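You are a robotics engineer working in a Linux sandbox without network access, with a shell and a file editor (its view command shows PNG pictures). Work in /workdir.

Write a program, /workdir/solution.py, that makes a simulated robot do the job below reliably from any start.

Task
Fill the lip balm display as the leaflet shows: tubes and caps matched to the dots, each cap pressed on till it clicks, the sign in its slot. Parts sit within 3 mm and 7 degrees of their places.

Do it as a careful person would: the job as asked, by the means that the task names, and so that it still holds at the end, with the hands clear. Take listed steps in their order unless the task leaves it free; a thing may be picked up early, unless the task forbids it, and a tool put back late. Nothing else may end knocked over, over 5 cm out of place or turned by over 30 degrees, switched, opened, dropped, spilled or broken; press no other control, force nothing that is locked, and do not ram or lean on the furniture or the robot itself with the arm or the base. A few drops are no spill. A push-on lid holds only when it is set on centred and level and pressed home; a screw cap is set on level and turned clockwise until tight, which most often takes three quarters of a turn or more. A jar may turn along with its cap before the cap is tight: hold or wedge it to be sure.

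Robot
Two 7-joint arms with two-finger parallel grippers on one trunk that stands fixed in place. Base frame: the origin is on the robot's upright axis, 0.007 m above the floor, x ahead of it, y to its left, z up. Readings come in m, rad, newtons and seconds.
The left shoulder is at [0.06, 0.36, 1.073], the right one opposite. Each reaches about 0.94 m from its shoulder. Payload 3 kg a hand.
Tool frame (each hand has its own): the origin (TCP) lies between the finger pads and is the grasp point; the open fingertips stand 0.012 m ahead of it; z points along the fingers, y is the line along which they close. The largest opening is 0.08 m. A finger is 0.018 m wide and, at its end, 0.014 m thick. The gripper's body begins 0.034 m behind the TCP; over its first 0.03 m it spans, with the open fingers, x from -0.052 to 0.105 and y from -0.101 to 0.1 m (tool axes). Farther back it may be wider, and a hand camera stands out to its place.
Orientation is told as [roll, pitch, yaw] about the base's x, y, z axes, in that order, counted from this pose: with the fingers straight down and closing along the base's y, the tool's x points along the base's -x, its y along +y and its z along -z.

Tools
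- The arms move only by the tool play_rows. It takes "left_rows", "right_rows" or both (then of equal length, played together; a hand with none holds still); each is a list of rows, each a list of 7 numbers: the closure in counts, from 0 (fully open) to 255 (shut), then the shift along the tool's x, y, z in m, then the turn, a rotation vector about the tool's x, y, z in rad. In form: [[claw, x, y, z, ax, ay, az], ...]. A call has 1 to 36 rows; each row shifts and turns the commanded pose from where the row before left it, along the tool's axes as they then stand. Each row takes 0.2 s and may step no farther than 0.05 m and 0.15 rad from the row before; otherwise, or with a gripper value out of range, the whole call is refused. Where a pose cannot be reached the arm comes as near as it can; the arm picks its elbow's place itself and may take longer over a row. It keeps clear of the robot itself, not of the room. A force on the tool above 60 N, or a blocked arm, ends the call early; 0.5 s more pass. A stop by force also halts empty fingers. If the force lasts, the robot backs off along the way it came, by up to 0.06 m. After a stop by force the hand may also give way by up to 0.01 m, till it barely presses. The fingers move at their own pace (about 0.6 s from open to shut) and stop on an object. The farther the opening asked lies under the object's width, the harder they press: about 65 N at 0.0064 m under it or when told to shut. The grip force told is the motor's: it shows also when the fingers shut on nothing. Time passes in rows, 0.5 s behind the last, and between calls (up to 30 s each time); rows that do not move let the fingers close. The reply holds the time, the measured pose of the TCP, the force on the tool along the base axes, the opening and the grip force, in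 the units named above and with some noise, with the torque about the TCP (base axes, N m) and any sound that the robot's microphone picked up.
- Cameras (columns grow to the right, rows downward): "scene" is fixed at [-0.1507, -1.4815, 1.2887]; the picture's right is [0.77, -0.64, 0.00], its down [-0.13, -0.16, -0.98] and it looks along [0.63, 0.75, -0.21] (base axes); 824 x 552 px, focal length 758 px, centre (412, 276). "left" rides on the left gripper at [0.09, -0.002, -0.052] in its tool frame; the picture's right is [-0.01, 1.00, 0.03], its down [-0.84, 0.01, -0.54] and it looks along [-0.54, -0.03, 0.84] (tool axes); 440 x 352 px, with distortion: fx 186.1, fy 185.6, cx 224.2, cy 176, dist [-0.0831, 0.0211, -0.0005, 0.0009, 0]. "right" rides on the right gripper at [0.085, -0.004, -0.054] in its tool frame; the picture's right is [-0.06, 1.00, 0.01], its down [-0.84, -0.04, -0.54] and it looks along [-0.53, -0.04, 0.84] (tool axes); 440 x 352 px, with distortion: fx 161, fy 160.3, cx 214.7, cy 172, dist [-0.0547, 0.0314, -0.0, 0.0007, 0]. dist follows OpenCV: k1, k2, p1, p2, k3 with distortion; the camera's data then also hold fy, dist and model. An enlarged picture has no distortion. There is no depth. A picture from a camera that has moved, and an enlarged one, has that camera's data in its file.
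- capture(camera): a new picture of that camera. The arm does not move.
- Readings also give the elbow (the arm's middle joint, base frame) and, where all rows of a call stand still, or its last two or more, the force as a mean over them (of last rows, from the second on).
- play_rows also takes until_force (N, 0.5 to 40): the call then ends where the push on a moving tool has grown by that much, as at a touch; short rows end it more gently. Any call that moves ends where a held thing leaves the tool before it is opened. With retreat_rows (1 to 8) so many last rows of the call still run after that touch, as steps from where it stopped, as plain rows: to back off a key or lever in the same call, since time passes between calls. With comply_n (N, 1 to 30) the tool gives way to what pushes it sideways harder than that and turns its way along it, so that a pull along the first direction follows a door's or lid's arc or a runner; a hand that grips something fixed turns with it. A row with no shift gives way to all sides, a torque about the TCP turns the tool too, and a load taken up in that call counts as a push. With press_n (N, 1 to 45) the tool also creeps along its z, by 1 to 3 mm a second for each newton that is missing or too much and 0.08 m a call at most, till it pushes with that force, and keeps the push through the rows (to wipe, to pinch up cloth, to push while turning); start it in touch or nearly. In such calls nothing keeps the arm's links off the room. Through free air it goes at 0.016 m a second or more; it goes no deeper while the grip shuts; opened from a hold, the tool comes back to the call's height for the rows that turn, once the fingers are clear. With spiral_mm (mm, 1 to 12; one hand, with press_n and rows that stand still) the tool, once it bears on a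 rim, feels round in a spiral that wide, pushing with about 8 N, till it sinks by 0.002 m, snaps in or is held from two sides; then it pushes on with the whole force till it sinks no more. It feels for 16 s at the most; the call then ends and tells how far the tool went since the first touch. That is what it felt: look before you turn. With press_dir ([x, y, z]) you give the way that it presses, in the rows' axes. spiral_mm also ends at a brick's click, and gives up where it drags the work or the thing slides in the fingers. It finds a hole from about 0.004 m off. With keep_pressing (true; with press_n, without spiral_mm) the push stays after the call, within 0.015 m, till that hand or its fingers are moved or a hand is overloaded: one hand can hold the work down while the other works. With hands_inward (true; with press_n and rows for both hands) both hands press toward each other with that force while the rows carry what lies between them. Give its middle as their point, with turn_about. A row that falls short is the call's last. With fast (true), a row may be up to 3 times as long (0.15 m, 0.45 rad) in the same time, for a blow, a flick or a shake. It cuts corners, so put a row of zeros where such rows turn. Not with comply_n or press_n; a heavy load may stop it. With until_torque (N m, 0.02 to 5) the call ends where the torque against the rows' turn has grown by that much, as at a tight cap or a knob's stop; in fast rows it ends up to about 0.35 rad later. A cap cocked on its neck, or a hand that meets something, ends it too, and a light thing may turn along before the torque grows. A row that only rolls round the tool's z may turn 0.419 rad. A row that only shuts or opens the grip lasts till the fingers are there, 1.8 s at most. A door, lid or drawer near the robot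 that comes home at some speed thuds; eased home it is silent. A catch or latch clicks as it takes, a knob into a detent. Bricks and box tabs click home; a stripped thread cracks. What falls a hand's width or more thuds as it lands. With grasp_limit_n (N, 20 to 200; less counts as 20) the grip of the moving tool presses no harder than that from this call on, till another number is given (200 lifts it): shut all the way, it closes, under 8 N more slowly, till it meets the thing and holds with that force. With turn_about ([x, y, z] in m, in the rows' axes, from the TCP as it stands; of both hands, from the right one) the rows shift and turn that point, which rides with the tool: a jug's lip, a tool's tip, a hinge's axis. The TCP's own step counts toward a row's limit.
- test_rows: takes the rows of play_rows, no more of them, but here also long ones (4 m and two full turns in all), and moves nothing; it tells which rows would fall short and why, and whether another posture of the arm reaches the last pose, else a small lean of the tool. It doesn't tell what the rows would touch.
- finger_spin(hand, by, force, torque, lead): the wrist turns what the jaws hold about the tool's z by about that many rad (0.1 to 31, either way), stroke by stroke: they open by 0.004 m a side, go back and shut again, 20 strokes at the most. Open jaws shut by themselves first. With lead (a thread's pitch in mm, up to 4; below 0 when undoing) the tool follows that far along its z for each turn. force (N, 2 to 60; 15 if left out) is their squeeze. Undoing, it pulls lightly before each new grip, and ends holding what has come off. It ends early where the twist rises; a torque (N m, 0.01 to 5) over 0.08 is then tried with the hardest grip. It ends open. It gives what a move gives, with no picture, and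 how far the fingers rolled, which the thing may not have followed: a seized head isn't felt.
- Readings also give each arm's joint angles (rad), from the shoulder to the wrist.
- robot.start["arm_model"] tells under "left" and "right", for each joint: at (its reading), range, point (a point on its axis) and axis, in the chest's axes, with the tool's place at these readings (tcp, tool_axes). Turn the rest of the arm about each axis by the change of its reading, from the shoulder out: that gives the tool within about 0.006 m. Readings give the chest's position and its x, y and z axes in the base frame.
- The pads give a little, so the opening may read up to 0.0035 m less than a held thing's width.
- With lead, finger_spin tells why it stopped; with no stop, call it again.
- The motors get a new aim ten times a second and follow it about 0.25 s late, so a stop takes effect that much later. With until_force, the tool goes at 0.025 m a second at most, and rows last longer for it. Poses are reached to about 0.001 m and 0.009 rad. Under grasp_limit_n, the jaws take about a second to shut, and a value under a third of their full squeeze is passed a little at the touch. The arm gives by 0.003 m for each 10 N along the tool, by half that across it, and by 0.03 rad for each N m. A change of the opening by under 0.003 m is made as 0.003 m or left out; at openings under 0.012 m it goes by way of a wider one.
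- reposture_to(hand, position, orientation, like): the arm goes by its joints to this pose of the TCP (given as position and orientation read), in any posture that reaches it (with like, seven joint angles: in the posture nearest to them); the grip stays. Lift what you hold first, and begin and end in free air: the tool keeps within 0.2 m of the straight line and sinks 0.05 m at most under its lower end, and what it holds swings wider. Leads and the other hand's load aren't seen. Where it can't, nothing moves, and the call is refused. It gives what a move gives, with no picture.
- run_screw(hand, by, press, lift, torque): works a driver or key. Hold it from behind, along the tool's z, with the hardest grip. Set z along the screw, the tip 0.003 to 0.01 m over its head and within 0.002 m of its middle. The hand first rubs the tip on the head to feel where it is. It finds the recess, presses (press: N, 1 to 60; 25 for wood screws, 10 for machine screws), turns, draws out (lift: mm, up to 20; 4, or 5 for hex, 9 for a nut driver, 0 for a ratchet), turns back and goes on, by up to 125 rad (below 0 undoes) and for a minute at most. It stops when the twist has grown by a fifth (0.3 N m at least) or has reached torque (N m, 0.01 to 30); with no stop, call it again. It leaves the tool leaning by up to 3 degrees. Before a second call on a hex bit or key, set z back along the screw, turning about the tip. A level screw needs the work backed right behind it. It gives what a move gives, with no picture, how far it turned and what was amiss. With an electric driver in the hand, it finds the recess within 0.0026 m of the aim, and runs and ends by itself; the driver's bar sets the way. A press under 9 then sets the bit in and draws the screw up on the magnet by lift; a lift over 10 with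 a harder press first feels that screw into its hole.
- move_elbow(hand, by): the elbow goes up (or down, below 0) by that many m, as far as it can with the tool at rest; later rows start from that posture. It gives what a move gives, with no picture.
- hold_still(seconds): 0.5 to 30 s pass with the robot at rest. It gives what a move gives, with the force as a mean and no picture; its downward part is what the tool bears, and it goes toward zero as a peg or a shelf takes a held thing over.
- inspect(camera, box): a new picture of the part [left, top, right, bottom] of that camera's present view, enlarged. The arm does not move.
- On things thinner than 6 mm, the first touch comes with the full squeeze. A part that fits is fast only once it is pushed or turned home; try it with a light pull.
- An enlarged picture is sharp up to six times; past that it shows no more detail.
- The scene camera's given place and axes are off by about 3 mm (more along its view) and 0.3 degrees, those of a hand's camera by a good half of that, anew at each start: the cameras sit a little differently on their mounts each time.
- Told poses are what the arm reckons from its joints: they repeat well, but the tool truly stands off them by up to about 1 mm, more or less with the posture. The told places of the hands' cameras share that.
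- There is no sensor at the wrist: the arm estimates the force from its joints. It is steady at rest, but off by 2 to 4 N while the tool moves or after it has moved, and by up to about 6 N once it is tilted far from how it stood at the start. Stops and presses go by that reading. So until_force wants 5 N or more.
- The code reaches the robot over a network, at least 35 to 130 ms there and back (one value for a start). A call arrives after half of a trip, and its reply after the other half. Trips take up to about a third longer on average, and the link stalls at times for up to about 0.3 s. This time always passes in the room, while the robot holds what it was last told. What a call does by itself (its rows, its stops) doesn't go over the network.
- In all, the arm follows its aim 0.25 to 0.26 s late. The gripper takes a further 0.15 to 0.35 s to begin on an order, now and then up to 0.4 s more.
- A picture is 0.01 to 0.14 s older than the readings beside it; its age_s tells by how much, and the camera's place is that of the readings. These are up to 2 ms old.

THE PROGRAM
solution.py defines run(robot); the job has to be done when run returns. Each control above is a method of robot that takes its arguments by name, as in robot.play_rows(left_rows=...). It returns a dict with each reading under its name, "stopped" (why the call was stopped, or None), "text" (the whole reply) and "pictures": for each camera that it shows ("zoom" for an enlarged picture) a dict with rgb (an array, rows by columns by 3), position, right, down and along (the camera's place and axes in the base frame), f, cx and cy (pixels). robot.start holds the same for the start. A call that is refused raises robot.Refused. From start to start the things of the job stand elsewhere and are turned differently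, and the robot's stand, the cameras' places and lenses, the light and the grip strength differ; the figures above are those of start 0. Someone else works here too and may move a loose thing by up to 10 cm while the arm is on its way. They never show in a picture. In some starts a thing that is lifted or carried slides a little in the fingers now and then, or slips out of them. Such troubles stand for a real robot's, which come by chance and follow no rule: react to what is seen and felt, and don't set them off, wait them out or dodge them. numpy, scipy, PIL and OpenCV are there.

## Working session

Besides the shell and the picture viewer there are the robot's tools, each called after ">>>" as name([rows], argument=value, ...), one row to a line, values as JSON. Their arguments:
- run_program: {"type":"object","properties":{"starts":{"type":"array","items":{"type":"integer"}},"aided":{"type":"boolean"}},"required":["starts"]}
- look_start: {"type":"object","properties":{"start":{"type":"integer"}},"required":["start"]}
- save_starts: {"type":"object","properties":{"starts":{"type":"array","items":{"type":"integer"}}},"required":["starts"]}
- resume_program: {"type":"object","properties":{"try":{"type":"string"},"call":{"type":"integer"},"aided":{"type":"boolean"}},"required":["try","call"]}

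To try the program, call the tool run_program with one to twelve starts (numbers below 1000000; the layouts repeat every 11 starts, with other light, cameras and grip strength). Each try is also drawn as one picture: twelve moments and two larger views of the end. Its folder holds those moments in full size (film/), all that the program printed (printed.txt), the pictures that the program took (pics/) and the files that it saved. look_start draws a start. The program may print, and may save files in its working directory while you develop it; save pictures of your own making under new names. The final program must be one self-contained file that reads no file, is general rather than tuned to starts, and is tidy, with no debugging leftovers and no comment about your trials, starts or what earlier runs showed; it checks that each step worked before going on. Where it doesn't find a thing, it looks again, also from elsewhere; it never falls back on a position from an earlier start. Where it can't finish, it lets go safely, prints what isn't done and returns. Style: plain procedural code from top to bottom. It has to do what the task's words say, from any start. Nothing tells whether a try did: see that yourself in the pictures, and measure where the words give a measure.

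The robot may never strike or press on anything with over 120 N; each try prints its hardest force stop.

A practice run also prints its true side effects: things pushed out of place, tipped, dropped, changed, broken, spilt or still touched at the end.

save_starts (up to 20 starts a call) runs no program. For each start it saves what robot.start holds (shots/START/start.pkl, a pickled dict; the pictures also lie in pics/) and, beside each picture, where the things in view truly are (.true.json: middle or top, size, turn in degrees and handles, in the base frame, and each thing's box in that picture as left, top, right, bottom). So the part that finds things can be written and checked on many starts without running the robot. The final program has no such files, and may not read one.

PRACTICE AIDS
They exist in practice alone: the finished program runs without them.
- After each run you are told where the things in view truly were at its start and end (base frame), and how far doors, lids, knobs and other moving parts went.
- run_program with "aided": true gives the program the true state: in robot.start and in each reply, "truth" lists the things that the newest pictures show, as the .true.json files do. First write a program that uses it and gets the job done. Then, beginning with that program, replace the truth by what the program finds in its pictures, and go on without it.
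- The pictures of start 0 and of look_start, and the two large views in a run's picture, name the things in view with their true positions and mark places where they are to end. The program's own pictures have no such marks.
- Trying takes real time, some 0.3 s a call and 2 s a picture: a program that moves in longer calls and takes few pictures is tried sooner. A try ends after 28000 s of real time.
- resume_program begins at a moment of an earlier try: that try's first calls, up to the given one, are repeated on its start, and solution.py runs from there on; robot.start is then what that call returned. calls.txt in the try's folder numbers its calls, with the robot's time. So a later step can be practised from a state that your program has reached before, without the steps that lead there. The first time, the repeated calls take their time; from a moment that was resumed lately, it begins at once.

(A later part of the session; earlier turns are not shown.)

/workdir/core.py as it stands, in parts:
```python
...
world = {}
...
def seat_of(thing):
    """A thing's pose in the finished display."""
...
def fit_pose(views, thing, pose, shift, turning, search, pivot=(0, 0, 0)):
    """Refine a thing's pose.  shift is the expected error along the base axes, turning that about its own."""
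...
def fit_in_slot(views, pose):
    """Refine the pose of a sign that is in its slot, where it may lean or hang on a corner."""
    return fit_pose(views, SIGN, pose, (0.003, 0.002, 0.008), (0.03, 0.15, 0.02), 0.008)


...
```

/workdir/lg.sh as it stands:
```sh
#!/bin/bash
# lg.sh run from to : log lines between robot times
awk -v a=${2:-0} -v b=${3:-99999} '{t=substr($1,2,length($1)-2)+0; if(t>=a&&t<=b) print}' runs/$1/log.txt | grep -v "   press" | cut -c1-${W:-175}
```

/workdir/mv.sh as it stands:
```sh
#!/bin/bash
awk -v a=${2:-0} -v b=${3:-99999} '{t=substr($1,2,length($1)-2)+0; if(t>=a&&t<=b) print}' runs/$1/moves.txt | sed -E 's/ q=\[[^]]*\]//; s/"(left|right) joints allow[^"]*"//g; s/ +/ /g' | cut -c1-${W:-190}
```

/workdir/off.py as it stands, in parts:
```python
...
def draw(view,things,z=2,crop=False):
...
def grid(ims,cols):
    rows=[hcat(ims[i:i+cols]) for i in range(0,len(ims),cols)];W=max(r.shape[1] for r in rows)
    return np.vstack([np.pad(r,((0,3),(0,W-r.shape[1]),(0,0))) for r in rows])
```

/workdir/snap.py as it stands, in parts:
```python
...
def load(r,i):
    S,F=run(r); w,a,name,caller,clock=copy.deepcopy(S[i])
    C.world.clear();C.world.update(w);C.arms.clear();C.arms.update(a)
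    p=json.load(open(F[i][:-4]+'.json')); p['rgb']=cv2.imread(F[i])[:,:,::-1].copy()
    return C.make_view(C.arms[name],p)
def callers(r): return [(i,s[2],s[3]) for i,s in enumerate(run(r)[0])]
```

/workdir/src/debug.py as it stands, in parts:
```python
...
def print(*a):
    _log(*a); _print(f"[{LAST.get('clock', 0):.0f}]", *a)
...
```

>>> run_program(starts=[27,24,31,32,33,34,35,36], aided=true)

```text
start 27: the program ran to its end; ended at 617 s after 416 calls; force stops 0; side effects: none; picture: runs/027_start27/film.png
truly, at the start (base frame, m): lip balm display stand middle [0.806, 0.038, 0.778], turned -108.0 degrees; open lip balm tube middle [0.803, 0.223, 0.781], turned 99.0 degrees; open lip balm tube middle [0.753, 0.185, 0.781], turned -32.0 degrees; open lip balm tube middle [0.806, 0.336, 0.781], turned 117.0 degrees; open lip balm tube middle [0.824, 0.18, 0.781], turned 97.0 degrees; open lip balm tube middle [0.745, 0.255, 0.781], turned 178.0 degrees; open lip balm tube middle [0.826, 0.277, 0.781], turned -143.0 degrees; open lip balm tube middle [0.766, 0.303, 0.781], turned -157.0 degrees; header sign middle [0.865, -0.219, 0.792], turned 90.0 degrees; lip balm cap middle [0.793, -0.163, 0.76], turned -117.0 degrees; lip balm cap middle [0.821, -0.142, 0.76], turned 30.0 degrees; lip balm cap middle [0.801, -0.25, 0.76], turned -165.0 degrees; lip balm cap middle [0.746, -0.151, 0.76], turned -77.0 degrees; lip balm cap middle [0.727, -0.203, 0.76], turned -132.0 degrees; lip balm cap middle [0.82, -0.297, 0.76], turned 11.0 degrees; lip balm cap middle [0.756, -0.264, 0.76], turned -61.0 degrees
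truly, at the end (base frame, m): lip balm display stand middle [0.807, 0.038, 0.778], turned -108.0 degrees; open lip balm tube middle [0.836, 0.094, 0.806], turned 70.0 degrees; open lip balm tube middle [0.822, 0.054, 0.806], turned -42.0 degrees; open lip balm tube middle [0.81, 0.016, 0.806], turned 108.0 degrees; open lip balm tube middle [0.797, -0.023, 0.806], turned 97.0 degrees; open lip balm tube middle [0.79, 0.087, 0.792], turned -132.0 degrees; open lip balm tube middle [0.778, 0.048, 0.792], turned -83.0 degrees; open lip balm tube middle [0.765, 0.009, 0.792], turned -97.0 degrees; header sign middle [0.85, 0.023, 0.83], turned 72.0 degrees; lip balm cap middle [0.836, 0.094, 0.832], turned -17.0 degrees; lip balm cap middle [0.822, 0.054, 0.832], turned 121.0 degrees; lip balm cap middle [0.81, 0.016, 0.832], turned -155.0 degrees; lip balm cap middle [0.797, -0.023, 0.832], turned -104.0 degrees; lip balm cap middle [0.79, 0.087, 0.818], turned -172.0 degrees; lip balm cap middle [0.778, 0.048, 0.818], turned -38.0 degrees; lip balm cap middle [0.765, 0.009, 0.818], turned -91.0 degrees
[617] The display is filled.

start 24: the program ran to its end; ended at 747 s after 483 calls; force stops 0; side effects: none; picture: runs/027_start24/film.png
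truly, at the start (base frame, m): lip balm display stand middle [0.781, -0.066, 0.779], turned -86.0 degrees; open lip balm tube middle [0.83, 0.206, 0.781], turned 36.0 degrees; open lip balm tube middle [0.777, 0.201, 0.781], turned 22.0 degrees; open lip balm tube middle [0.752, 0.128, 0.781], turned -92.0 degrees; open lip balm tube middle [0.762, 0.245, 0.781], turned 90.0 degrees; open lip balm tube middle [0.836, 0.166, 0.781], turned -56.0 degrees; open lip balm tube middle [0.872, 0.232, 0.781], turned 47.0 degrees; open lip balm tube middle [0.841, 0.094, 0.781], turned 68.0 degrees; header sign middle [0.871, -0.317, 0.793], turned 85.0 degrees; lip balm cap middle [0.804, -0.244, 0.759], turned -143.0 degrees; lip balm cap middle [0.784, -0.379, 0.759], turned 60.0 degrees; lip balm cap middle [0.734, -0.291, 0.759], turned 77.0 degrees; lip balm cap middle [0.789, -0.289, 0.759], turned 2.0 degrees; lip balm cap middle [0.762, -0.337, 0.759], turned 62.0 degrees; lip balm cap middle [0.76, -0.252, 0.759], turned 116.0 degrees; lip balm cap middle [0.813, -0.33, 0.759], turned -159.0 degrees
truly, at the end (base frame, m): lip balm display stand middle [0.783, -0.066, 0.779], turned -86.0 degrees; open lip balm tube middle [0.789, 0.0, 0.808], turned -44.0 degrees; open lip balm tube middle [0.791, -0.043, 0.808], turned 32.0 degrees; open lip balm tube middle [0.794, -0.087, 0.808], turned -101.0 degrees; open lip balm tube middle [0.797, -0.131, 0.808], turned 41.0 degrees; open lip balm tube middle [0.746, -0.025, 0.793], turned -16.0 degrees; open lip balm tube middle [0.749, -0.069, 0.793], turned 39.0 degrees; open lip balm tube middle [0.752, -0.112, 0.793], turned 149.0 degrees; header sign middle [0.828, -0.062, 0.834], turned 94.0 degrees; lip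 balm cap middle [0.789, 0.0, 0.836], turned 133.0 degrees; lip balm cap middle [0.791, -0.043, 0.836], turned 130.0 degrees; lip balm cap middle [0.794, -0.087, 0.836], turned 127.0 degrees; lip balm cap middle [0.797, -0.131, 0.836], turned 72.0 degrees; lip balm cap middle [0.746, -0.025, 0.821], turned 32.0 degrees; lip balm cap middle [0.749, -0.069, 0.821], turned 106.0 degrees; lip balm cap middle [0.752, -0.112, 0.821], turned -139.0 degrees
[190] Trouble: the red cap is not under the hand
[458] Trouble: the pink cap is no longer where it was
[684] Trouble: the stand is not seen
[747] The display is filled.

start 31: the program ran to its end; ended at 618 s after 406 calls; force stops 0; side effects: none; picture: runs/027_start31/film.png
truly, at the start (base frame, m): lip balm display stand middle [0.779, -0.052, 0.782], turned -107.0 degrees; open lip balm tube middle [0.823, 0.117, 0.785], turned 73.0 degrees; open lip balm tube middle [0.763, 0.122, 0.785], turned 154.0 degrees; open lip balm tube middle [0.835, 0.266, 0.785], turned 154.0 degrees; open lip balm tube middle [0.813, 0.24, 0.785], turned -121.0 degrees; open lip balm tube middle [0.767, 0.267, 0.785], turned 63.0 degrees; open lip balm tube middle [0.767, 0.196, 0.785], turned -86.0 degrees; open lip balm tube middle [0.839, 0.15, 0.785], turned -178.0 degrees; header sign middle [0.838, -0.284, 0.796], turned 80.0 degrees; lip balm cap middle [0.707, -0.257, 0.763], turned -56.0 degrees; lip balm cap middle [0.796, -0.34, 0.763], turned -27.0 degrees; lip balm cap middle [0.727, -0.3, 0.763], turned -110.0 degrees; lip balm cap middle [0.777, -0.196, 0.763], turned -134.0 degrees; lip balm cap middle [0.798, -0.259, 0.763], turned 153.0 degrees; lip balm cap middle [0.766, -0.301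, 0.763], turned 96.0 degrees; lip balm cap middle [0.722, -0.204, 0.763], turned -75.0 degrees
truly, at the end (base frame, m): lip balm display stand middle [0.779, -0.052, 0.782], turned -107.0 degrees; open lip balm tube middle [0.807, 0.006, 0.811], turned 12.0 degrees; open lip balm tube middle [0.794, -0.034, 0.811], turned 155.0 degrees; open lip balm tube middle [0.782, -0.075, 0.811], turned 126.0 degrees; open lip balm tube middle [0.77, -0.115, 0.811], turned -141.0 degrees; open lip balm tube middle [0.76, -0.002, 0.796], turned 93.0 degrees; open lip balm tube middle [0.748, -0.043, 0.796], turned -16.0 degrees; open lip balm tube middle [0.736, -0.083, 0.796], turned -130.0 degrees; header sign middle [0.823, -0.065, 0.836], turned 74.0 degrees; lip balm cap middle [0.807, 0.006, 0.837], turned -94.0 degrees; lip balm cap middle [0.794, -0.034, 0.837], turned 22.0 degrees; lip balm cap middle [0.782, -0.075, 0.837], turned -80.0 degrees; lip balm cap middle [0.77, -0.115, 0.837], turned -14.0 degrees; lip balm cap middle [0.76, -0.002, 0.823], turned 151.0 degrees; lip balm cap middle [0.748, -0.043, 0.823], turned 86.0 degrees; lip balm cap middle [0.736, -0.083, 0.823], turned -115.0 degrees
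[618] The display is filled.

start 32: the program ran to its end; ended at 606 s after 391 calls; force stops 0; side effects: none; picture: runs/027_start32/film.png
truly, at the start (base frame, m): lip balm display stand middle [0.777, 0.019, 0.777], turned -93.0 degrees; open lip balm tube middle [0.769, 0.311, 0.779], turned -154.0 degrees; open lip balm tube middle [0.834, 0.335, 0.779], turned 172.0 degrees; open lip balm tube middle [0.822, 0.212, 0.779], turned 94.0 degrees; open lip balm tube middle [0.746, 0.257, 0.779], turned -43.0 degrees; open lip balm tube middle [0.744, 0.222, 0.779], turned -17.0 degrees; open lip balm tube middle [0.831, 0.26, 0.779], turned -1.0 degrees; open lip balm tube middle [0.806, 0.181, 0.779], turned -158.0 degrees; header sign middle [0.897, -0.224, 0.791], turned 91.0 degrees; lip balm cap middle [0.802, -0.211, 0.757], turned 132.0 degrees; lip balm cap middle [0.738, -0.256, 0.757], turned -71.0 degrees; lip balm cap middle [0.802, -0.267, 0.757], turned 45.0 degrees; lip balm cap middle [0.733, -0.165, 0.757], turned 13.0 degrees; lip balm cap middle [0.808, -0.296, 0.757], turned 85.0 degrees; lip balm cap middle [0.801, -0.166, 0.757], turned -36.0 degrees; lip balm cap middle [0.747, -0.214, 0.757], turned -36.0 degrees
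truly, at the end (base frame, m): lip balm display stand middle [0.777, 0.019, 0.777], turned -93.0 degrees; open lip balm tube middle [0.791, 0.084, 0.806], turned -123.0 degrees; open lip balm tube middle [0.789, 0.041, 0.806], turned 171.0 degrees; open lip balm tube middle [0.787, -0.002, 0.806], turned 134.0 degrees; open lip balm tube middle [0.784, -0.046, 0.806], turned -33.0 degrees; open lip balm tube middle [0.746, 0.065, 0.791], turned -137.0 degrees; open lip balm tube middle [0.744, 0.022, 0.791], turned 69.0 degrees; open lip balm tube middle [0.742, -0.022, 0.791], turned 151.0 degrees; header sign middle [0.822, 0.017, 0.832], turned 87.0 degrees; lip balm cap middle [0.791, 0.084, 0.834], turned 124.0 degrees; lip balm cap middle [0.789, 0.041, 0.834], turned -71.0 degrees; lip balm cap middle [0.787, -0.002, 0.834], turned 165.0 degrees; lip balm cap middle [0.784, -0.046, 0.834], turned 2.0 degrees; lip balm cap middle [0.746, 0.065, 0.819], turned 64.0 degrees; lip balm cap middle [0.744, 0.022, 0.819], turned -45.0 degrees; lip balm cap middle [0.742, -0.022, 0.819], turned -69.0 degrees
[606] The display is filled.

start 33: the program ran to its end; ended at 576 s after 391 calls; force stops 0; side effects: none; picture: runs/027_start33/film.png
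truly, at the start (base frame, m): lip balm display stand middle [0.767, -0.03, 0.771], turned -112.0 degrees; open lip balm tube middle [0.774, 0.243, 0.773], turned -137.0 degrees; open lip balm tube middle [0.762, 0.142, 0.773], turned -21.0 degrees; open lip balm tube middle [0.752, 0.208, 0.773], turned -92.0 degrees; open lip balm tube middle [0.822, 0.182, 0.773], turned -41.0 degrees; open lip balm tube middle [0.851, 0.2, 0.773], turned 37.0 degrees; open lip balm tube middle [0.821, 0.139, 0.773], turned 179.0 degrees; open lip balm tube middle [0.846, 0.29, 0.773], turned -151.0 degrees; header sign middle [0.831, -0.288, 0.785], turned 85.0 degrees; lip balm cap middle [0.778, -0.325, 0.752], turned -119.0 degrees; lip balm cap middle [0.763, -0.206, 0.752], turned -35.0 degrees; lip balm cap middle [0.713, -0.217, 0.752], turned 14.0 degrees; lip balm cap middle [0.74, -0.354, 0.752], turned -17.0 degrees; lip balm cap middle [0.777, -0.242, 0.752], turned 148.0 degrees; lip balm cap middle [0.698, -0.308, 0.752], turned -150.0 degrees; lip balm cap middle [0.693, -0.27, 0.752], turned -51.0 degrees
truly, at the end (base frame, m): lip balm display stand middle [0.767, -0.029, 0.771], turned -112.0 degrees; open lip balm tube middle [0.801, 0.027, 0.8], turned -87.0 degrees; open lip balm tube middle [0.785, -0.013, 0.8], turned -31.0 degrees; open lip balm tube middle [0.768, -0.053, 0.8], turned -102.0 degrees; open lip balm tube middle [0.752, -0.092, 0.8], turned -161.0 degrees; open lip balm tube middle [0.753, 0.023, 0.785], turned 26.0 degrees; open lip balm tube middle [0.737, -0.017, 0.785], turned -121.0 degrees; open lip balm tube middle [0.72, -0.057, 0.785], turned -102.0 degrees; header sign middle [0.812, -0.048, 0.825], turned 68.0 degrees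; lip balm cap middle [0.801, 0.027, 0.827], turned -129.0 degrees; lip balm cap middle [0.785, -0.013, 0.827], turned 65.0 degrees; lip balm cap middle [0.768, -0.053, 0.827], turned 23.0 degrees; lip balm cap middle [0.752, -0.092, 0.827], turned 2.0 degrees; lip balm cap middle [0.753, 0.023, 0.812], turned 158.0 degrees; lip balm cap middle [0.737, -0.017, 0.812], turned 159.0 degrees; lip balm cap middle [0.72, -0.057, 0.812], turned -92.0 degrees
[576] The display is filled.

start 34: the program ran to its end; ended at 589 s after 413 calls; force stops 0; side effects: none; picture: runs/027_start34/film.png
truly, at the start (base frame, m): lip balm display stand middle [0.787, -0.038, 0.786], turned -98.0 degrees; open lip balm tube middle [0.794, 0.173, 0.789], turned 98.0 degrees; open lip balm tube middle [0.839, 0.159, 0.789], turned -33.0 degrees; open lip balm tube middle [0.757, 0.13, 0.789], turned 79.0 degrees; open lip balm tube middle [0.818, 0.133, 0.789], turned 124.0 degrees; open lip balm tube middle [0.829, 0.278, 0.789], turned -45.0 degrees; open lip balm tube middle [0.846, 0.188, 0.789], turned 54.0 degrees; open lip balm tube middle [0.782, 0.236, 0.789], turned -155.0 degrees; header sign middle [0.872, -0.28, 0.8], turned 86.0 degrees; lip balm cap middle [0.733, -0.292, 0.768], turned -12.0 degrees; lip balm cap middle [0.793, -0.263, 0.768], turned 147.0 degrees; lip balm cap middle [0.815, -0.284, 0.768], turned -39.0 degrees; lip balm cap middle [0.801, -0.33, 0.768], turned -44.0 degrees; lip balm cap middle [0.812, -0.215, 0.768], turned 47.0 degrees; lip balm cap middle [0.741, -0.205, 0.768], turned -52.0 degrees; lip balm cap middle [0.751, -0.337, 0.768], turned 105.0 degrees
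truly, at the end (base frame, m): lip balm display stand middle [0.787, -0.038, 0.786], turned -98.0 degrees; open lip balm tube middle [0.806, 0.022, 0.814], turned 139.0 degrees; open lip balm tube middle [0.8, -0.019, 0.814], turned -143.0 degrees; open lip balm tube middle [0.794, -0.06, 0.814], turned 98.0 degrees; open lip balm tube middle [0.788, -0.101, 0.814], turned 93.0 degrees; open lip balm tube middle [0.762, 0.008, 0.8], turned -5.0 degrees; open lip balm tube middle [0.756, -0.034, 0.8], turned 135.0 degrees; open lip balm tube middle [0.75, -0.074, 0.8], turned 127.0 degrees; header sign middle [0.83, -0.045, 0.839], turned 82.0 degrees; lip balm cap middle [0.806, 0.022, 0.84], turned -31.0 degrees; lip balm cap middle [0.8, -0.019, 0.84], turned -153.0 degrees; lip balm cap middle [0.794, -0.06, 0.84], turned 52.0 degrees; lip balm cap middle [0.788, -0.101, 0.84], turned -24.0 degrees; lip balm cap middle [0.762, 0.008, 0.826], turned 107.0 degrees; lip balm cap middle [0.756, -0.034, 0.826], turned -79.0 degrees; lip balm cap middle [0.75, -0.074, 0.826], turned 84.0 degrees
[589] The display is filled.

start 35: the program ran to its end; ended at 1131 s after 788 calls; force stops 0; side effects: none; picture: runs/027_start35/film.png
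truly, at the start (base frame, m): lip balm display stand middle [0.781, -0.065, 0.779], turned -86.0 degrees; open lip balm tube middle [0.83, 0.206, 0.781], turned 36.0 degrees; open lip balm tube middle [0.777, 0.201, 0.781], turned 22.0 degrees; open lip balm tube middle [0.752, 0.128, 0.781], turned -92.0 degrees; open lip balm tube middle [0.762, 0.245, 0.781], turned 90.0 degrees; open lip balm tube middle [0.836, 0.166, 0.781], turned -56.0 degrees; open lip balm tube middle [0.872, 0.232, 0.781], turned 47.0 degrees; open lip balm tube middle [0.841, 0.095, 0.781], turned 68.0 degrees; header sign middle [0.871, -0.317, 0.793], turned 85.0 degrees; lip balm cap middle [0.804, -0.244, 0.759], turned -143.0 degrees; lip balm cap middle [0.784, -0.379, 0.759], turned 60.0 degrees; lip balm cap middle [0.734, -0.29, 0.759], turned 77.0 degrees; lip balm cap middle [0.79, -0.289, 0.759], turned 2.0 degrees; lip balm cap middle [0.762, -0.337, 0.759], turned 62.0 degrees; lip balm cap middle [0.76, -0.252, 0.759], turned 116.0 degrees; lip balm cap middle [0.814, -0.33, 0.759], turned -159.0 degrees
truly, at the end (base frame, m): lip balm display stand middle [0.781, -0.065, 0.779], turned -86.0 degrees; open lip balm tube middle [0.787, 0.001, 0.808], turned -24.0 degrees; open lip balm tube middle [0.79, -0.043, 0.808], turned 32.0 degrees; open lip balm tube middle [0.793, -0.086, 0.808], turned -92.0 degrees; open lip balm tube middle [0.795, -0.13, 0.808], turned 72.0 degrees; open lip balm tube middle [0.744, -0.024, 0.793], turned -16.0 degrees; open lip balm tube middle [0.748, -0.067, 0.793], turned 37.0 degrees; open lip balm tube middle [0.751, -0.111, 0.793], turned 148.0 degrees; header sign middle [0.858, -0.323, 0.763], turned 85.0 degrees; lip balm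 cap middle [0.787, 0.001, 0.836], turned 84.0 degrees; lip balm cap middle [0.79, -0.043, 0.836], turned 142.0 degrees; lip balm cap middle [0.793, -0.086, 0.836], turned 97.0 degrees; lip balm cap middle [0.795, -0.13, 0.836], turned 74.0 degrees; lip balm cap middle [0.744, -0.024, 0.821], turned 27.0 degrees; lip balm cap middle [0.748, -0.067, 0.821], turned 105.0 degrees; lip balm cap middle [0.751, -0.111, 0.821], turned -139.0 degrees
[141] Trouble: the green tube is no longer between the fingers
[613] Trouble: the sign is no longer between the fingers
[662] Trouble: not found: sign
[718] Trouble: not found: sign
[774] Trouble: not found: sign
[832] Trouble: not found: sign
[887] Trouble: not found: sign
[944] Trouble: not found: sign
[1000] Trouble: not found: sign
[1058] Trouble: not found: sign
[1114] Trouble: not found: sign
[1131] Not done: sign

start 36: the program ran to its end; ended at 799 s after 560 calls; force stops 0; side effects: none; picture: runs/027_start36/film.png
truly, at the start (base frame, m): lip balm display stand middle [0.766, 0.146, 0.768], turned -104.0 degrees; open lip balm tube middle [0.812, 0.296, 0.77], turned -9.0 degrees; open lip balm tube middle [0.797, 0.347, 0.77], turned -14.0 degrees; open lip balm tube middle [0.758, 0.278, 0.77], turned -57.0 degrees; open lip balm tube middle [0.796, 0.375, 0.77], turned 63.0 degrees; open lip balm tube middle [0.716, 0.385, 0.77], turned -31.0 degrees; open lip balm tube middle [0.73, 0.328, 0.77], turned 132.0 degrees; open lip balm tube middle [0.793, 0.423, 0.77], turned -102.0 degrees; header sign middle [0.866, -0.101, 0.781], turned 105.0 degrees; lip balm cap middle [0.749, -0.086, 0.75], turned -110.0 degrees; lip balm cap middle [0.838, -0.078, 0.75], turned 151.0 degrees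; lip balm cap middle [0.827, -0.112, 0.75], turned -169.0 degrees; lip balm cap middle [0.825, -0.033, 0.75], turned -74.0 degrees; lip balm cap middle [0.755, -0.155, 0.75], turned 165.0 degrees; lip balm cap middle [0.83, -0.15, 0.75], turned 38.0 degrees; lip balm cap middle [0.742, -0.056, 0.75], turned 103.0 degrees
truly, at the end (base frame, m): lip balm display stand middle [0.766, 0.146, 0.768], turned -104.0 degrees; open lip balm tube middle [0.79, 0.203, 0.795], turned 11.0 degrees; open lip balm tube middle [0.781, 0.163, 0.795], turned 6.0 degrees; open lip balm tube middle [0.771, 0.124, 0.795], turned -67.0 degrees; open lip balm tube middle [0.761, 0.084, 0.795], turned 44.0 degrees; open lip balm tube middle [0.745, 0.193, 0.781], turned -1.0 degrees; open lip balm tube middle [0.736, 0.153, 0.781], turned -168.0 degrees; open lip balm tube middle [0.726, 0.113, 0.781], turned -52.0 degrees; header sign middle [0.807, 0.136, 0.819], turned 76.0 degrees; lip balm cap middle [0.79, 0.203, 0.821], turned -130.0 degrees; lip balm cap middle [0.781, 0.163, 0.821], turned 136.0 degrees; lip balm cap middle [0.771, 0.124, 0.821], turned -168.0 degrees; lip balm cap middle [0.761, 0.084, 0.821], turned -25.0 degrees; lip balm cap middle [0.745, 0.193, 0.807], turned -135.0 degrees; lip balm cap middle [0.736, 0.153, 0.807], turned 8.0 degrees; lip balm cap middle [0.726, 0.113, 0.807], turned 154.0 degrees
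[217] Trouble: there is no room for the hand at the yellow cap
[334] Trouble: the right arm fell 279 mm short
[715] Trouble: the sign is not under the hand
[764] Trouble: not found: sign
[798] The display is filled.
```

```bash
cd /workdir; ./lg.sh 027_start35 560 670; ./mv.sh 027_start35 590 615
```

```text
[568] take #100 ('cap', 'pink') w=15.9 in_hand=[ 3.57  0.   17.5 ] ang=-15.3
[573] measure_in_hand #101 True in_hand=[ 3.46 -0.07 17.02] ang=-15.3 err=[-0.95 -0.13 -0.32] true tilt=0 mine=0.2
[574] measure_in_hand #103 True in_hand=[ 3.65  0.01 16.88] ang=-15.3 err=[-1.18 -0.31 -0.23] true tilt=0 mine=0.2
[577] line_up #103 off=[ 0.09 -0.04  5.09] vs seat=[ 0.26 -0.59 -0.  ] right p=[ 749.  -112.2  847.8] spin=40 tilt=15 stretch=0.597
[579] push_in #103 True off=[  0.84   0.11 -13.67] F=[0.4 0.4 4.4]
[583] plan_press #103 ('cap', 'pink') cost=0.0 right p=[ 749.41 -111.01  843.15] spin=60 tilt=0 stretch=0.645
[587] confirm_seated #104 ('cap', 'pink') [ 0.79 -0.59  1.66] [ 0.18 -0.22]
[593]    REPLY ['heard: snap']
[595] press_cap #104 ('cap', 'pink') ok
[595] plan_sign #104 cost=7.3 right p=[ 863.77 -365.97  823.43] spin=86 tilt=16 stretch=0.677 [-36.58   0.    82.64] slot=(np.float64(2.293511974315236), 0.05235987755982989)
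[611] pick_sign #106 [(0.0026, array([ 1.5,  0.2, -0.3]))]
[613]    REPLY ['heard: thud', 'stopped in row 7 (right hand): the held thing left the tool; the commanded pose is now the measured one']
[613] Trouble: the sign is no longer between the fingers
[631] find_things #118 0.00 views=12
[639] find_things #124 0.00 views=18
[649] find_things #130 0.00 views=24
[662] find_things #136 0.00 views=30
[662] find_clutter #136 0
[662] survey #136 mat=0.7495 k=0.9956 stand=[780.75 -64.52 750.71] 3.6 loose=0 lying=[] errors=[]
[662] Trouble: not found: sign
[590.2] press_cap>move r at=[ 750.7 -111.6 848.9] miss=[0.45 0.08 0.09] [ 0. -0.3 0.6] F=[ 1.2 -0.2 -0.6] T=[-0.2 0.08 -0.17] w=0.0 g=3.8 [, 'head pan, tilt: [-0.112, 0.728]']
[591.6] press_cap>lower_till_touch r at=[ 751.8 -111.4 843.4] miss=[ 1.55 0.28 12.59] [ 0. -0.3 0.6] F=[0.4 0.3 1.5] T=[-0.31 -0.05 -0.33] w=0.0 g=3.7 [, 'head pan, tilt: [-0.112, 0.728]', "
[592.9] work_on>press_cap r at=[ 752.2 -111.6 842.2] miss=[ 0.4 -0.2 -1.2] [-0. -0.6 0.6] F=[-0.2 -0.9 10.5] T=[-0.2 0.12 -0.15] w=0.0 g=3.8 [, 'head pan, tilt: [-0.112, 0.728]', 'heard: sna
[594.7] work_on>press_cap r at=[ 750.5 -111.3 873.4] miss=[-1.3 0.1 -8.4] [-0. -0.6 0.6] F=[-0.8 0. -1.1] T=[ 0.03 -0.15 -0.11] w=0.0 g=3.6 [, 'head pan, tilt: [-0.112, 0.728]']
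[598.1] travel>travel>move r at=[ 865.6 -364.9 915.7] miss=[1.83 1.07 1.16] [-0.2 -0.5 0.6] F=[-0.6 0.1 -0.8] T=[-0.22 -0.03 -0.11] w=34.1 g=0.1 [, 'head pan, tilt: [-0.112, 0.728]']
[599.3] travel>travel>move r at=[ 864.8 -365.6 914.6] miss=[1.03 0.37 0.06] [-0.2 -0.5 0.5] F=[ 0. 0.3 -1. ] T=[-0.2 -0.03 -0.18] w=34.1 g=0.0 [, 'head pan, tilt: [-0.112, 0.728]']
[601.2] pick_sign>approach>move r at=[ 864. -366. 853.2] miss=[ 0.23 -0.03 -0.23] [-0.2 -0.5 0.5] F=[-1.2 -0.1 -0.2] T=[-0.01 -0.13 -0.08] w=34.1 g=0.2 [, 'head pan, tilt: [-0.112, 0.728]']
[602.3] pick_sign>approach r at=[ 864. -366.2 850.2] miss=[-0.24 -0.19 0.77] [-0.2 -0.5 0.4] F=[-0.6 0.2 0.7] T=[ 0.01 -0.15 -0.11] w=34.1 g=0.0 [, 'head pan, tilt: [-0.112, 0.728]']
[604.4] pick_sign>approach>lower_till_touch r at=[ 864.4 -365.9 823.1] miss=[ 0.4 0.3 -0.47] [-0.2 -0.5 0.4] F=[ 1.4 0.2 -0.7] T=[-0.12 0.06 -0.15] w=34.1 g=0.0 [, 'head pan, tilt: [-0.112, 
[606.0] pick_sign>grip>set_fingers r at=[ 861.9 -365.7 822.6] miss=[-2.5 0.2 -0.5] [-0. 0.7 0.1] F=[-7. -0.2 1.7] T=[-0.02 0.56 -0.32] w=3.9 g=28.6 [, 'head pan, tilt: [-0.112, 0.728]']
[607.2] pick_sign>grip>set_fingers r at=[ 861.8 -365.6 822.6] miss=[-2.6 0.3 -0.5] [-0. 0.7 0.1] F=[-7.2 -0.2 1.6] T=[-0.02 0.58 -0.31] w=3.9 g=28.7 [, 'head pan, tilt: [-0.112, 0.728]']
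[608.4] pick_sign>grip>set_fingers r at=[ 861.7 -365.6 822.6] miss=[-2.7 0.3 -0.5] [-0. 0.7 0.1] F=[-7.4 -0.2 1.7] T=[ 0.02 0.58 -0.32] w=3.9 g=28.8 [, 'head pan, tilt: [-0.112, 0.728]']
[610.6] work_on>pick_sign r at=[ 864.1 -365.8 841.2] miss=[-0.3 0.1 0.1] [-0.2 -0.5 0.4] F=[ 1.5 0.2 -0.3] T=[-0.18 0.12 -0.33] w=2.6 g=29.0 [, 'head pan, tilt: [-0.112, 0.728]']
[612.7] travel>travel>move r at=[ 863.4 -366. 980.2] miss=[ 36.03 -253.07 -9.71] [-0.2 -9.4 -8. ] F=[ 0.7 -0.7 -0.3] T=[-0.15 0.02 -0.01] w=0.0 g=22.7 [, 'head pan, tilt: [-0.112, 0.728]', '
```

```bash
cd /workdir && ./lg.sh 027_start36 300 340; awk '{t=substr($1,2,length($1)-2)+0; if(t>=305&&t<=345) print}' runs/027_start36/moves.txt | sed -E 's/ +/ /g' | cut -c1-330
```

```text
[314] take #66 ('cap', 'orange') w=14.6 in_hand=[-6.19  0.   16.08] ang=24.9
[319] carry_over #66 [680.     0.   740.81] axis=[0. 0. 1.] right p=[678.99   0.58 758.  ] spin=150 tilt=25 stretch=0.607
[319] measure_in_hand #67 True in_hand=[-5.19 -0.06 14.39] ang=24.9 err=[ 1.79 -0.68  0.86] true tilt=0 mine=0.3
[321] measure_in_hand #68 True in_hand=[-5.26  0.03 14.5 ] ang=24.9 err=[ 1.94 -1.35  1.03] true tilt=0 mine=0.3
[326] set_down #68 [680.33  -0.2  740.81]
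[332]    REPLY ['right hand out of reach, approached as far as the arm can: row 1 (row 1: the arm would meet the other arm; short by 0.035 m and 0.0 rad)']
[333]    REPLY ['right hand out of reach, approached as far as the arm can: row 1 (row 1: the arm would meet the other arm; short by 0.015 m and 0.14 rad)']
[334]    REPLY ['right hand out of reach, approached as far as the arm can: row 1 (row 1: the arm would meet the other arm; short by 0.015 m and 0.14 rad)']
[334] Trouble: the right arm fell 279 mm short
[306.6] pick_part>approach>move r at=[837.1 -78.1 786.1] miss=[-0.64 0.63 -0.76] [0.2 0.1 0.3] F=[ 0.5 0. -1.3] T=[ 0.03 -0.01 0.16] w=23.8 g=0.0 q=[ 0.18 1.15 0.24 1.16 -0.55 0.46 -2.64] ["right joints allow a turn about the tool's z of: [5.411, -1.047]"]
[307.6] work_on>pick_part>approach r at=[837.9 -78.1 782.5] miss=[0.16 0.63 0.4 ] [0.2 0.1 0.3] F=[ 0.2 -0.3 -1.6] T=[-0.01 -0.07 0.14] w=23.8 g=0.0 q=[ 0.18 1.16 0.24 1.14 -0.55 0.46 -2.64] ["right joints allow a turn about the tool's z of: [5.411, -1.047]"]
[309.6] pick_part>approach>lower_till_touch r at=[837.9 -78.1 757.2] miss=[0. 0. 0.34] [0.2 0.1 0.3] F=[ 0.1 -0.1 -2. ] T=[-0.06 -0.12 0.12] w=23.8 g=0.1 q=[ 0.19 1.22 0.23 1.09 -0.56 0.45 -2.64] ["right joints allow a turn about the tool's z of: [5.411, -1.047]"]
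[311.1] take>grip>set_fingers r at=[837.9 -78.1 757.1] miss=[0. 0. 0.24] [0.2 0.1 0.3] F=[ 0.1 -0.1 -2. ] T=[-0.06 -0.09 0.14] w=14.6 g=23.5 q=[ 0.19 1.22 0.23 1.09 -0.56 0.45 -2.64] ["right joints allow a turn about the tool's z of: [5.411, -1.047]"]
[312.3] take>grip>set_fingers r at=[837.9 -78.1 757.2] miss=[0. 0. 0.34] [0.2 0.1 0.3] F=[ 0.1 -0.2 -2. ] T=[-0.04 -0.1 0.14] w=14.6 g=24.1 q=[ 0.19 1.22 0.23 1.09 -0.56 0.45 -2.64] ["right joints allow a turn about the tool's z of: [5.411, -1.047]"]
[314.4] take>move r at=[838.3 -77.9 787.7] miss=[0.4 0.2 0.84] [0.2 0.1 0.3] F=[-1.2 -0.1 -2.5] T=[-0.06 -0.05 0.23] w=14.6 g=24.1 q=[ 0.18 1.15 0.24 1.15 -0.56 0.47 -2.64] ["right joints allow a turn about the tool's z of: [5.411, -1.047]"]
[317.9] travel>travel>move r at=[678.6 -1.5 830.8] miss=[-0.39 -2.08 -0.29] [0.3 0.1 0.6] F=[ 0.4 0.1 -1.6] T=[ 0.01 -0.05 0.01] w=14.6 g=23.7 q=[ 0.63 0.75 -0.07 1.65 -0.59 0.62 -1.57] ["right joints allow a turn about the tool's z of: [4.538, -2.269]"]
[319.0] travel>travel>move r at=[679.6 0.9 831.1] miss=[0.61 0.32 0.01] [0.3 0.1 0.6] F=[ 0.7 -0.6 -0.9] T=[0.01 0.1 0.1 ] w=14.6 g=24.1 q=[ 0.64 0.76 -0.07 1.64 -0.59 0.62 -1.57] ["right joints allow a turn about the tool's z of: [4.538, -2.269]"]
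[320.6] set_down>move r at=[677.8 1.3 765.4] miss=[-1. 0.67 0.35] [0.3 0.1 0.6] F=[ 0.6 -0.8 -2.6] T=[0.06 0.12 0.05] w=14.6 g=23.6 q=[ 0.67 0.9 -0.12 1.59 -0.59 0.54 -1.53] ["right joints allow a turn about the tool's z of: [4.363, -2.269]"]
[321.8] set_down>move r at=[679.1 0.4 761.1] miss=[ 0.25 -0.29 -0.08] [0.3 0.1 0.6] F=[ 0.2 -1.2 -2.2] T=[0.11 0.11 0.12] w=14.6 g=23.9 q=[ 0.67 0.91 -0.12 1.58 -0.59 0.53 -1.53] ["right joints allow a turn about the tool's z of: [4.363, -2.269]"]
[323.1] set_down>lower_till_touch r at=[679.2 0.4 757.1] miss=[ 0.35 -0.29 5.8 ] [0.3 0.1 0.6] F=[-0.1 -0.9 -2.1] T=[0.08 0.01 0.16] w=14.6 g=24.2 q=[ 0.67 0.92 -0.12 1.58 -0.6 0.53 -1.52] ["right joints allow a turn about the tool's z of: [4.363, -2.269]", "stopped in row 3 (right hand): the force on the tool changed by as much
[324.6] set_down>let_go>set_fingers r at=[679.2 0.3 757. ] miss=[ 0. -0.1 -0.1] [0.3 0.1 0.6] F=[-0.1 -0.9 -2. ] T=[0.09 0.03 0.17] w=23.5 g=0.1 q=[ 0.67 0.92 -0.12 1.58 -0.6 0.53 -1.52] ["right joints allow a turn about the tool's z of: [4.363, -2.269]"]
[326.0] set_down>rise>move r at=[678.9 0.4 792.1] miss=[-0.3 0. 0. ] [0.3 0.1 0.6] F=[-0.1 -0.8 -3. ] T=[-0.02 -0.03 0.04] w=23.5 g=0.2 q=[ 0.66 0.84 -0.1 1.62 -0.59 0.57 -1.55] ["right joints allow a turn about the tool's z of: [4.363, -2.269]"]
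[329.7] travel>travel>move l at=[ 628.7 159.3 1018.7] miss=[-1.3 -0.7 -1.3] [ 0.2 -0. -0.4] F=[ 0.2 -0.8 2.8] T=[-0.06 0.02 -0.16] w=80.1 g=0.0 q=[ 0.08 0.22 0.28 1.93 -0.07 1. 0.38] ["left joints allow a turn about the tool's z of: [0.0, -1.745]"]
[330.9] travel>travel>move l at=[ 629.7 160.7 1020.5] miss=[-0.3 0.7 0.5] [ 0.2 -0.1 -0.3] F=[ 0.6 -0.1 1.9] T=[-0.02 -0.08 -0.16] w=80.1 g=0.0 q=[ 0.08 0.22 0.28 1.93 -0.07 1. 0.38] ["left joints allow a turn about the tool's z of: [0.175, -1.745]"]
[332.2] travel>travel>move r at=[679. 0.2 796.8] miss=[ 49. 160.2 -223.2] [-32.4 8.2 147.5] F=[-1. -0.8 -2.3] T=[ 0.05 -0.02 0.08] w=80.1 g=0.1 q=[ 0.65 0.83 -0.1 1.62 -0.59 0.57 -1.55] ['right hand out of reach, approached as far as the arm can: row 1 (row 1: the arm would meet the other arm; short by 0.035 m and 0.0 rad)', "ri
[333.0] travel>travel>move r at=[679. 0.2 796.8] miss=[ 49. 160.2 -223.2] [-32.4 8.2 147.5] F=[-1. -0.9 -2.3] T=[ 0.06 -0.04 0.08] w=80.1 g=0.0 q=[ 0.65 0.83 -0.1 1.62 -0.59 0.57 -1.55] ['right hand out of reach, approached as far as the arm can: row 1 (row 1: the arm would meet the other arm; short by 0.015 m and 0.14 rad)', "r
[333.7] travel>travel>move r at=[679. 0.2 796.8] miss=[ 49. 160.2 -223.2] [-32.4 8.2 147.5] F=[-1.1 -0.8 -2.3] T=[ 0.07 -0.03 0.08] w=80.1 g=0.0 q=[ 0.65 0.83 -0.1 1.62 -0.59 0.57 -1.55] ['right hand out of reach, approached as far as the arm can: row 1 (row 1: the arm would meet the other arm; short by 0.015 m and 0.14 rad)', "
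[336.7] travel>travel>move l at=[ 602.5 430.6 1041. ] miss=[2.5 0.6 1. ] [ 0.2 -0. -0.4] F=[-0.2 -1. -0.1] T=[-0.01 -0.13 -0.17] w=80.1 g=0.1 q=[-0.19 0.03 0.06 2.12 -0.01 1. -0.13] ["left joints allow a turn about the tool's z of: [3.491, -2.094]"]
[337.8] travel>travel>move l at=[ 599.9 429.6 1039.8] miss=[-0.1 -0.4 -0.2] [ 0.2 -0. -0.4] F=[-0.1 -1.6 1.1] T=[ 0.16 -0.13 -0.06] w=80.1 g=0.1 q=[-0.19 0.02 0.06 2.13 -0.01 0.99 -0.13] ["left joints allow a turn about the tool's z of: [3.491, -2.094]"]
[344.2] travel>travel>move r at=[ 598.4 -429.7 1040.8] miss=[-1.6 0.3 0.8] [-0. -0.1 -0.3] F=[-0.8 1.8 -1.2] T=[-0.14 -0.06 -0.15] w=80.1 g=0.0 q=[ 0.26 0.02 -0.39 2.13 0.01 0.99 -0.13] ["right joints allow a turn about the tool's z of: [2.094, -3.491]"]
```

```bash
cd /workdir && ./lg.sh 027_start36 700 800 | cut -c1-200; ./lg.sh 027_start24 655 720 | cut -c1-160; cat snap.py
```

```text
[702] measure_sign_in_hand #134 in_hand=[23.   -0.52 79.32] ang=-49.7 err=[ 0.71  3.57 -0.78] true tilt=3 mine=2.8
[702] corner_depths #134 [16.59 16.91] at [  0.25   0.76 -16.75] F=[-0.4 -4.4  2.4]
[702] enter_slot #134 True lean=3 aside=0.0
[705] insert_sign #134 [ 0.25  0.76 -0.14] F=[ 0.5 -4.9  0.4]
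[705] confirm_sign #136 not right [ 7.78  4.04 -1.96] [-3.94  0.55]
[705] plan_sign #136 cost=2.9 left p=[815.36 143.9  845.39] spin=-103 tilt=20 stretch=0.691 [22.73  0.   65.86] slot=(np.float64(0.28847889709765023), 0.0)
[715] Trouble: the sign is not under the hand
[734] find_things #150 0.00 views=12
[741] find_things #156 0.00 views=18
[751] find_things #162 0.00 views=24
[764] find_things #168 0.00 views=30
[764] find_clutter #168 0
[764] survey #168 mat=0.7408 k=0.9231 stand=[764.15 146.51 740.27] -13.9 loose=0 lying=[] errors=[]
[764] Trouble: not found: sign
[788] find_things #180 0.86 views=12
[788] find_clutter #180 0
[788] survey #180 mat=0.7408 k=0.9231 stand=[764.41 146.31 739.65] -13.9 loose=0 lying=[] errors=[]
[798] The display is filled.
[798] real 895 cpu 56 pictures 181
[659]    REPLY ['heard: snap']
[661] press_cap #121 ('cap', 'pink') ok
[661] plan_sign #121 cost=6.6 right p=[ 862.39 -367.81  823.53] spin=86 tilt=14 stretch=0.681 [-36.39   0.    82.24] slot=(np.float64(2.264789287934819), 0.0523
[679] pick_sign #123 [(0.0024, array([-0.2, -2.7, -0.4]))]
[684] Trouble: the stand is not seen
[706] find_things #136 1.00 views=12
[706] find_clutter #136 0
[706] survey #136 mat=0.7501 k=0.9906 stand=[783.06 -66.85 749.06] 4.0 loose=0 lying=[] errors=[]
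"""load(run, i): restore world/arms at picture i of a debug run and return its view."""
import pickle,glob,json,copy,numpy as np,cv2,core as C
from off import draw,grid
np.set_printoptions(precision=2,suppress=True,linewidth=190)
_c={}
def run(r):
    d=(glob.glob(f'runs/{r}') or glob.glob(f'runs/{r}*'))[0]
    if d not in _c: _c[d]=pickle.load(open(d+'/snaps.pkl','rb')),sorted(glob.glob(d+'/pics/*_zoom.png'),key=lambda f:int(f.split('/')[-1].split('_')[0]))
    return _c[d]
def load(r,i):
    S,F=run(r); w,a,name,caller,clock=copy.deepcopy(S[i])
    C.world.clear();C.world.update(w);C.arms.clear();C.arms.update(a)
    p=json.load(open(F[i][:-4]+'.json')); p['rgb']=cv2.imread(F[i])[:,:,::-1].copy()
    return C.make_view(C.arms[name],p)
def callers(r): return [(i,s[2],s[3]) for i,s in enumerate(run(r)[0])]
```

```bash
cd /workdir && ./lg.sh 027_start36 660 702 | cut -c1-200; sed -n 1,40p off.py; python3 - <<'EOF'
import snap
print(snap.callers('027_start36')[126:140]); print(snap.callers('027_start24')[122:126])
EOF
```

```text
[677] hand_over #125 w=0.0022
[687] measure_sign_in_hand #127 in_hand=[23.27  0.   78.56] ang=-50.0 err=[ 0.73  3.93 -0.11] true tilt=3 mine=3.0
[687] corner_depths #127 [-29.57 -30.02] at [-1.15  4.13 29.79] F=[ 0.5 -6.   0.3]
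[689] measure_sign_in_hand #129 in_hand=[23.26  0.   78.86] ang=-49.9 err=[ 1.01  3.3  -0.6 ] true tilt=5 mine=5.1
[689] corner_depths #129 [-17.    -7.79] at [-1.26 -2.48 12.4 ] F=[ 0.6 -6.2  2.3]
[689] measure_near_end #129 in_hand=[23.26 -0.41 78.86] ang=-49.9
[692] measure_sign_in_hand #130 in_hand=[23.08 -0.41 79.19] ang=-50.0 err=[ 0.44  2.97 -0.77] true tilt=5 mine=5.0
[692] corner_depths #130 [-6.68  2.23] at [ 0.21 -2.37  2.22] F=[-0.3 -5.9  1.1]
[694] enter_slot #130 False lean=3 aside=0.0
[695] measure_sign_in_hand #132 in_hand=[23.28 -0.41 79.05] ang=-50.1 err=[ 0.46  3.15 -1.14] true tilt=5 mine=4.9
[695] corner_depths #132 [-17.41  -8.57] at [-0.78 -2.63 12.99] F=[-0.7 -6.8  1. ]
[695] measure_near_end #132 in_hand=[23.28 -0.52 79.05] ang=-50.1
[699] measure_sign_in_hand #133 in_hand=[23.1  -0.52 79.04] ang=-50.1 err=[-0.09  3.97 -1.2 ] true tilt=5 mine=4.9
[699] corner_depths #133 [-3.29  5.44] at [-0.35 -2.67 -1.07] F=[ 0.  -5.7  0.6]
[702] measure_sign_in_hand #134 in_hand=[23.   -0.52 79.32] ang=-49.7 err=[ 0.71  3.57 -0.78] true tilt=3 mine=2.8
[702] corner_depths #134 [16.59 16.91] at [  0.25   0.76 -16.75] F=[-0.4 -4.4  2.4]
[702] enter_slot #134 True lean=3 aside=0.0
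import pickle,numpy as np,cv2,core as C
from geo import truth,STARTS,hcat
np.set_printoptions(precision=2,suppress=True,linewidth=170)
def getview(h,f):
    r=pickle.load(open(f,'rb')); rd=dict(r['readings']); rd['text']=''
    C.note(rd)
    return C.make_view(C.arms[h],r['pictures']['zoom'])
def setup(s):
    d=f'runs/006_start{s}/'; g=truth(s)
    C.world.update(mat=0.75,scale=0.96,stand=None,loose={},done=set(),clicks=0,far=0)
    for h,side in (('left',1),('right',-1)):
        m=pickle.load(open(d+f'pad_{h}.pkl','rb'))['mount']; l,_,rr=np.linalg.svd(m['R'])
        C.arms[h]=dict(name=h,side=side,shoulder=np.array([0.06,0.36*side,1.073]),held=None,camera_axes=l@rr,camera_place=m['t'],camera_shift=np.zeros(3),white=np.ones(3),width=0.08)
    for h,arm in C.arms.items():
        v=getview(h,d+f'pad_{h}.pkl');T=v['tool']
        n,share,cnt=C.fit_outline([v],lambda n,view:C.pad_outline((T[0]+v['axes']@n,T[1]),arm['width']),[0.001,0.001,0.003],0.006,lambda v,p:np.zeros(len(p),bool))
        arm['camera_shift']=-arm['camera_axes']@n
        C.balance_white(getview(h,d+f'wide_{h}.pkl'))
    return d,g
def draw(view,things,z=2,crop=False):
    im=np.clip(255*(view['rgb']/255)**0.75,0,255).astype(np.uint8)[:,:,::-1]
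    im=cv2.resize(im,None,fx=z,fy=z,interpolation=cv2.INTER_CUBIC)
    for thing,pose in things.items():
        strokes=C.outline_of(thing,pose,view,pose)
        n,e,vis,found=C.match_outline(view,strokes,3,C.hidden_test(thing,('tube',thing[1])))
        px=C.project(view,np.concatenate([s[0] for s in strokes]))
        for p,q,v,f in zip(px,e,vis,found):
            if not np.all(np.abs(p)<5000): continue
            ok=f and np.linalg.norm(p-q)<1.3
            cv2.circle(im,tuple(np.round(((p+0.5)*z-0.5)*4).astype(int).tolist()),4,(0,255,0) if ok else (0,0,255) if v else (255,128,0),-1,cv2.LINE_AA,2)
    if crop:
        lo=np.maximum((px.min(0)-12)*z,0).astype(int);hi=((px.max(0)+12)*z).astype(int); im=im[lo[1]:hi[1],lo[0]:hi[0]]
    return im[::-1,::-1].copy()
def grid(ims,cols):
    rows=[hcat(ims[i:i+cols]) for i in range(0,len(ims),cols)];W=max(r.shape[1] for r in rows)
    return np.vstack([np.pad(r,((0,3),(0,W-r.shape[1]),(0,0))) for r in rows])
[(126, 'left', 'carry_sign>look_at'), (127, 'right', 'view_of_sign>look_at'), (128, 'left', 'enter_slot>look_at'), (129, 'right', 'view_of_sign>look_at'), (130, 'right', 'view_of_sign>look_at'), (131, 'left', 'enter_slot>look_at'), (132, 'right', 'view_of_sign>look_at'), (133, 'right', 'view_of_sign>look_at'), (134, 'right', 'view_of_sign>look_at'), (135, 'left', 'view_of_sign>look_at'), (136, 'right', 'view_of_sign>look_at'), (137, 'left', 'pick_sign>approach'), (138, 'left', 'approach>look_at'), (139, 'left', 'survey>overview')]
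[(122, 'right', 'pick_sign>approach'), (123, 'right', 'approach>look_at'), (124, 'right', 'carry_sign>look_at'), (125, 'left', 'survey>overview')]
```

```bash
cd /workdir && python3 - <<'EOF'
import snap,cv2,numpy as np,core as C
from snap import *
r='027_start36'
v1=load(r,135); v2=load(r,136)
ims=[]
for st in (C.world['loose'][C.SIGN],C.seat_of(C.SIGN)):
  for vs in ([v1],[v2],[v1,v2]):
    p,s=C.fit_in_slot(vs,st); print(len(vs),s,(p[0]-C.seat_of(C.SIGN)[0])*1e3,np.degrees(p[1][:2,2]))
ims=[draw(v,{C.SIGN:C.seat_of(C.SIGN),C.STAND:C.world['stand']},z=1.5) for v in (v1,v2)]
v=load(r,138); ims.append(draw(v,{C.SIGN:C.world['loose'][C.SIGN]},z=1.5))
v=load('027_start24',124); ims.append(draw(v,{C.STAND:C.world['stand']},z=1.5)); print(C.fit_pose([v], C.STAND, C.world['stand'], (0.004, 0.004, .001), (0, 0, 0.04), 0.004))
cv2.imwrite('v/a.png',grid(ims,2))
EOF
```

```text
1 1.0 [  0.28   0.71 -13.11] [-7.32  0.96]
1 0.9875 [ 3.66 -2.37 -0.27] [-3.95  0.69]
2 0.7714285714285715 [ 1.81 -3.16  0.16] [-3.86  0.78]
1 0.25 [ -0.39   0.03 -10.59] [-4.63  1.64]
1 1.0 [ 3.18 -2.55 -0.18] [-3.89  0.7 ]
2 0.8226950354609929 [ 6.78 -0.88 -1.12] [-3.85  0.48]
((array([ 0.78, -0.07,  0.75]), array([[ 1.  , -0.07,  0.  ],
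       [ 0.07,  1.  ,  0.  ],
       [ 0.  ,  0.  ,  1.  ]])), np.float64(0.22162162162162163))
```

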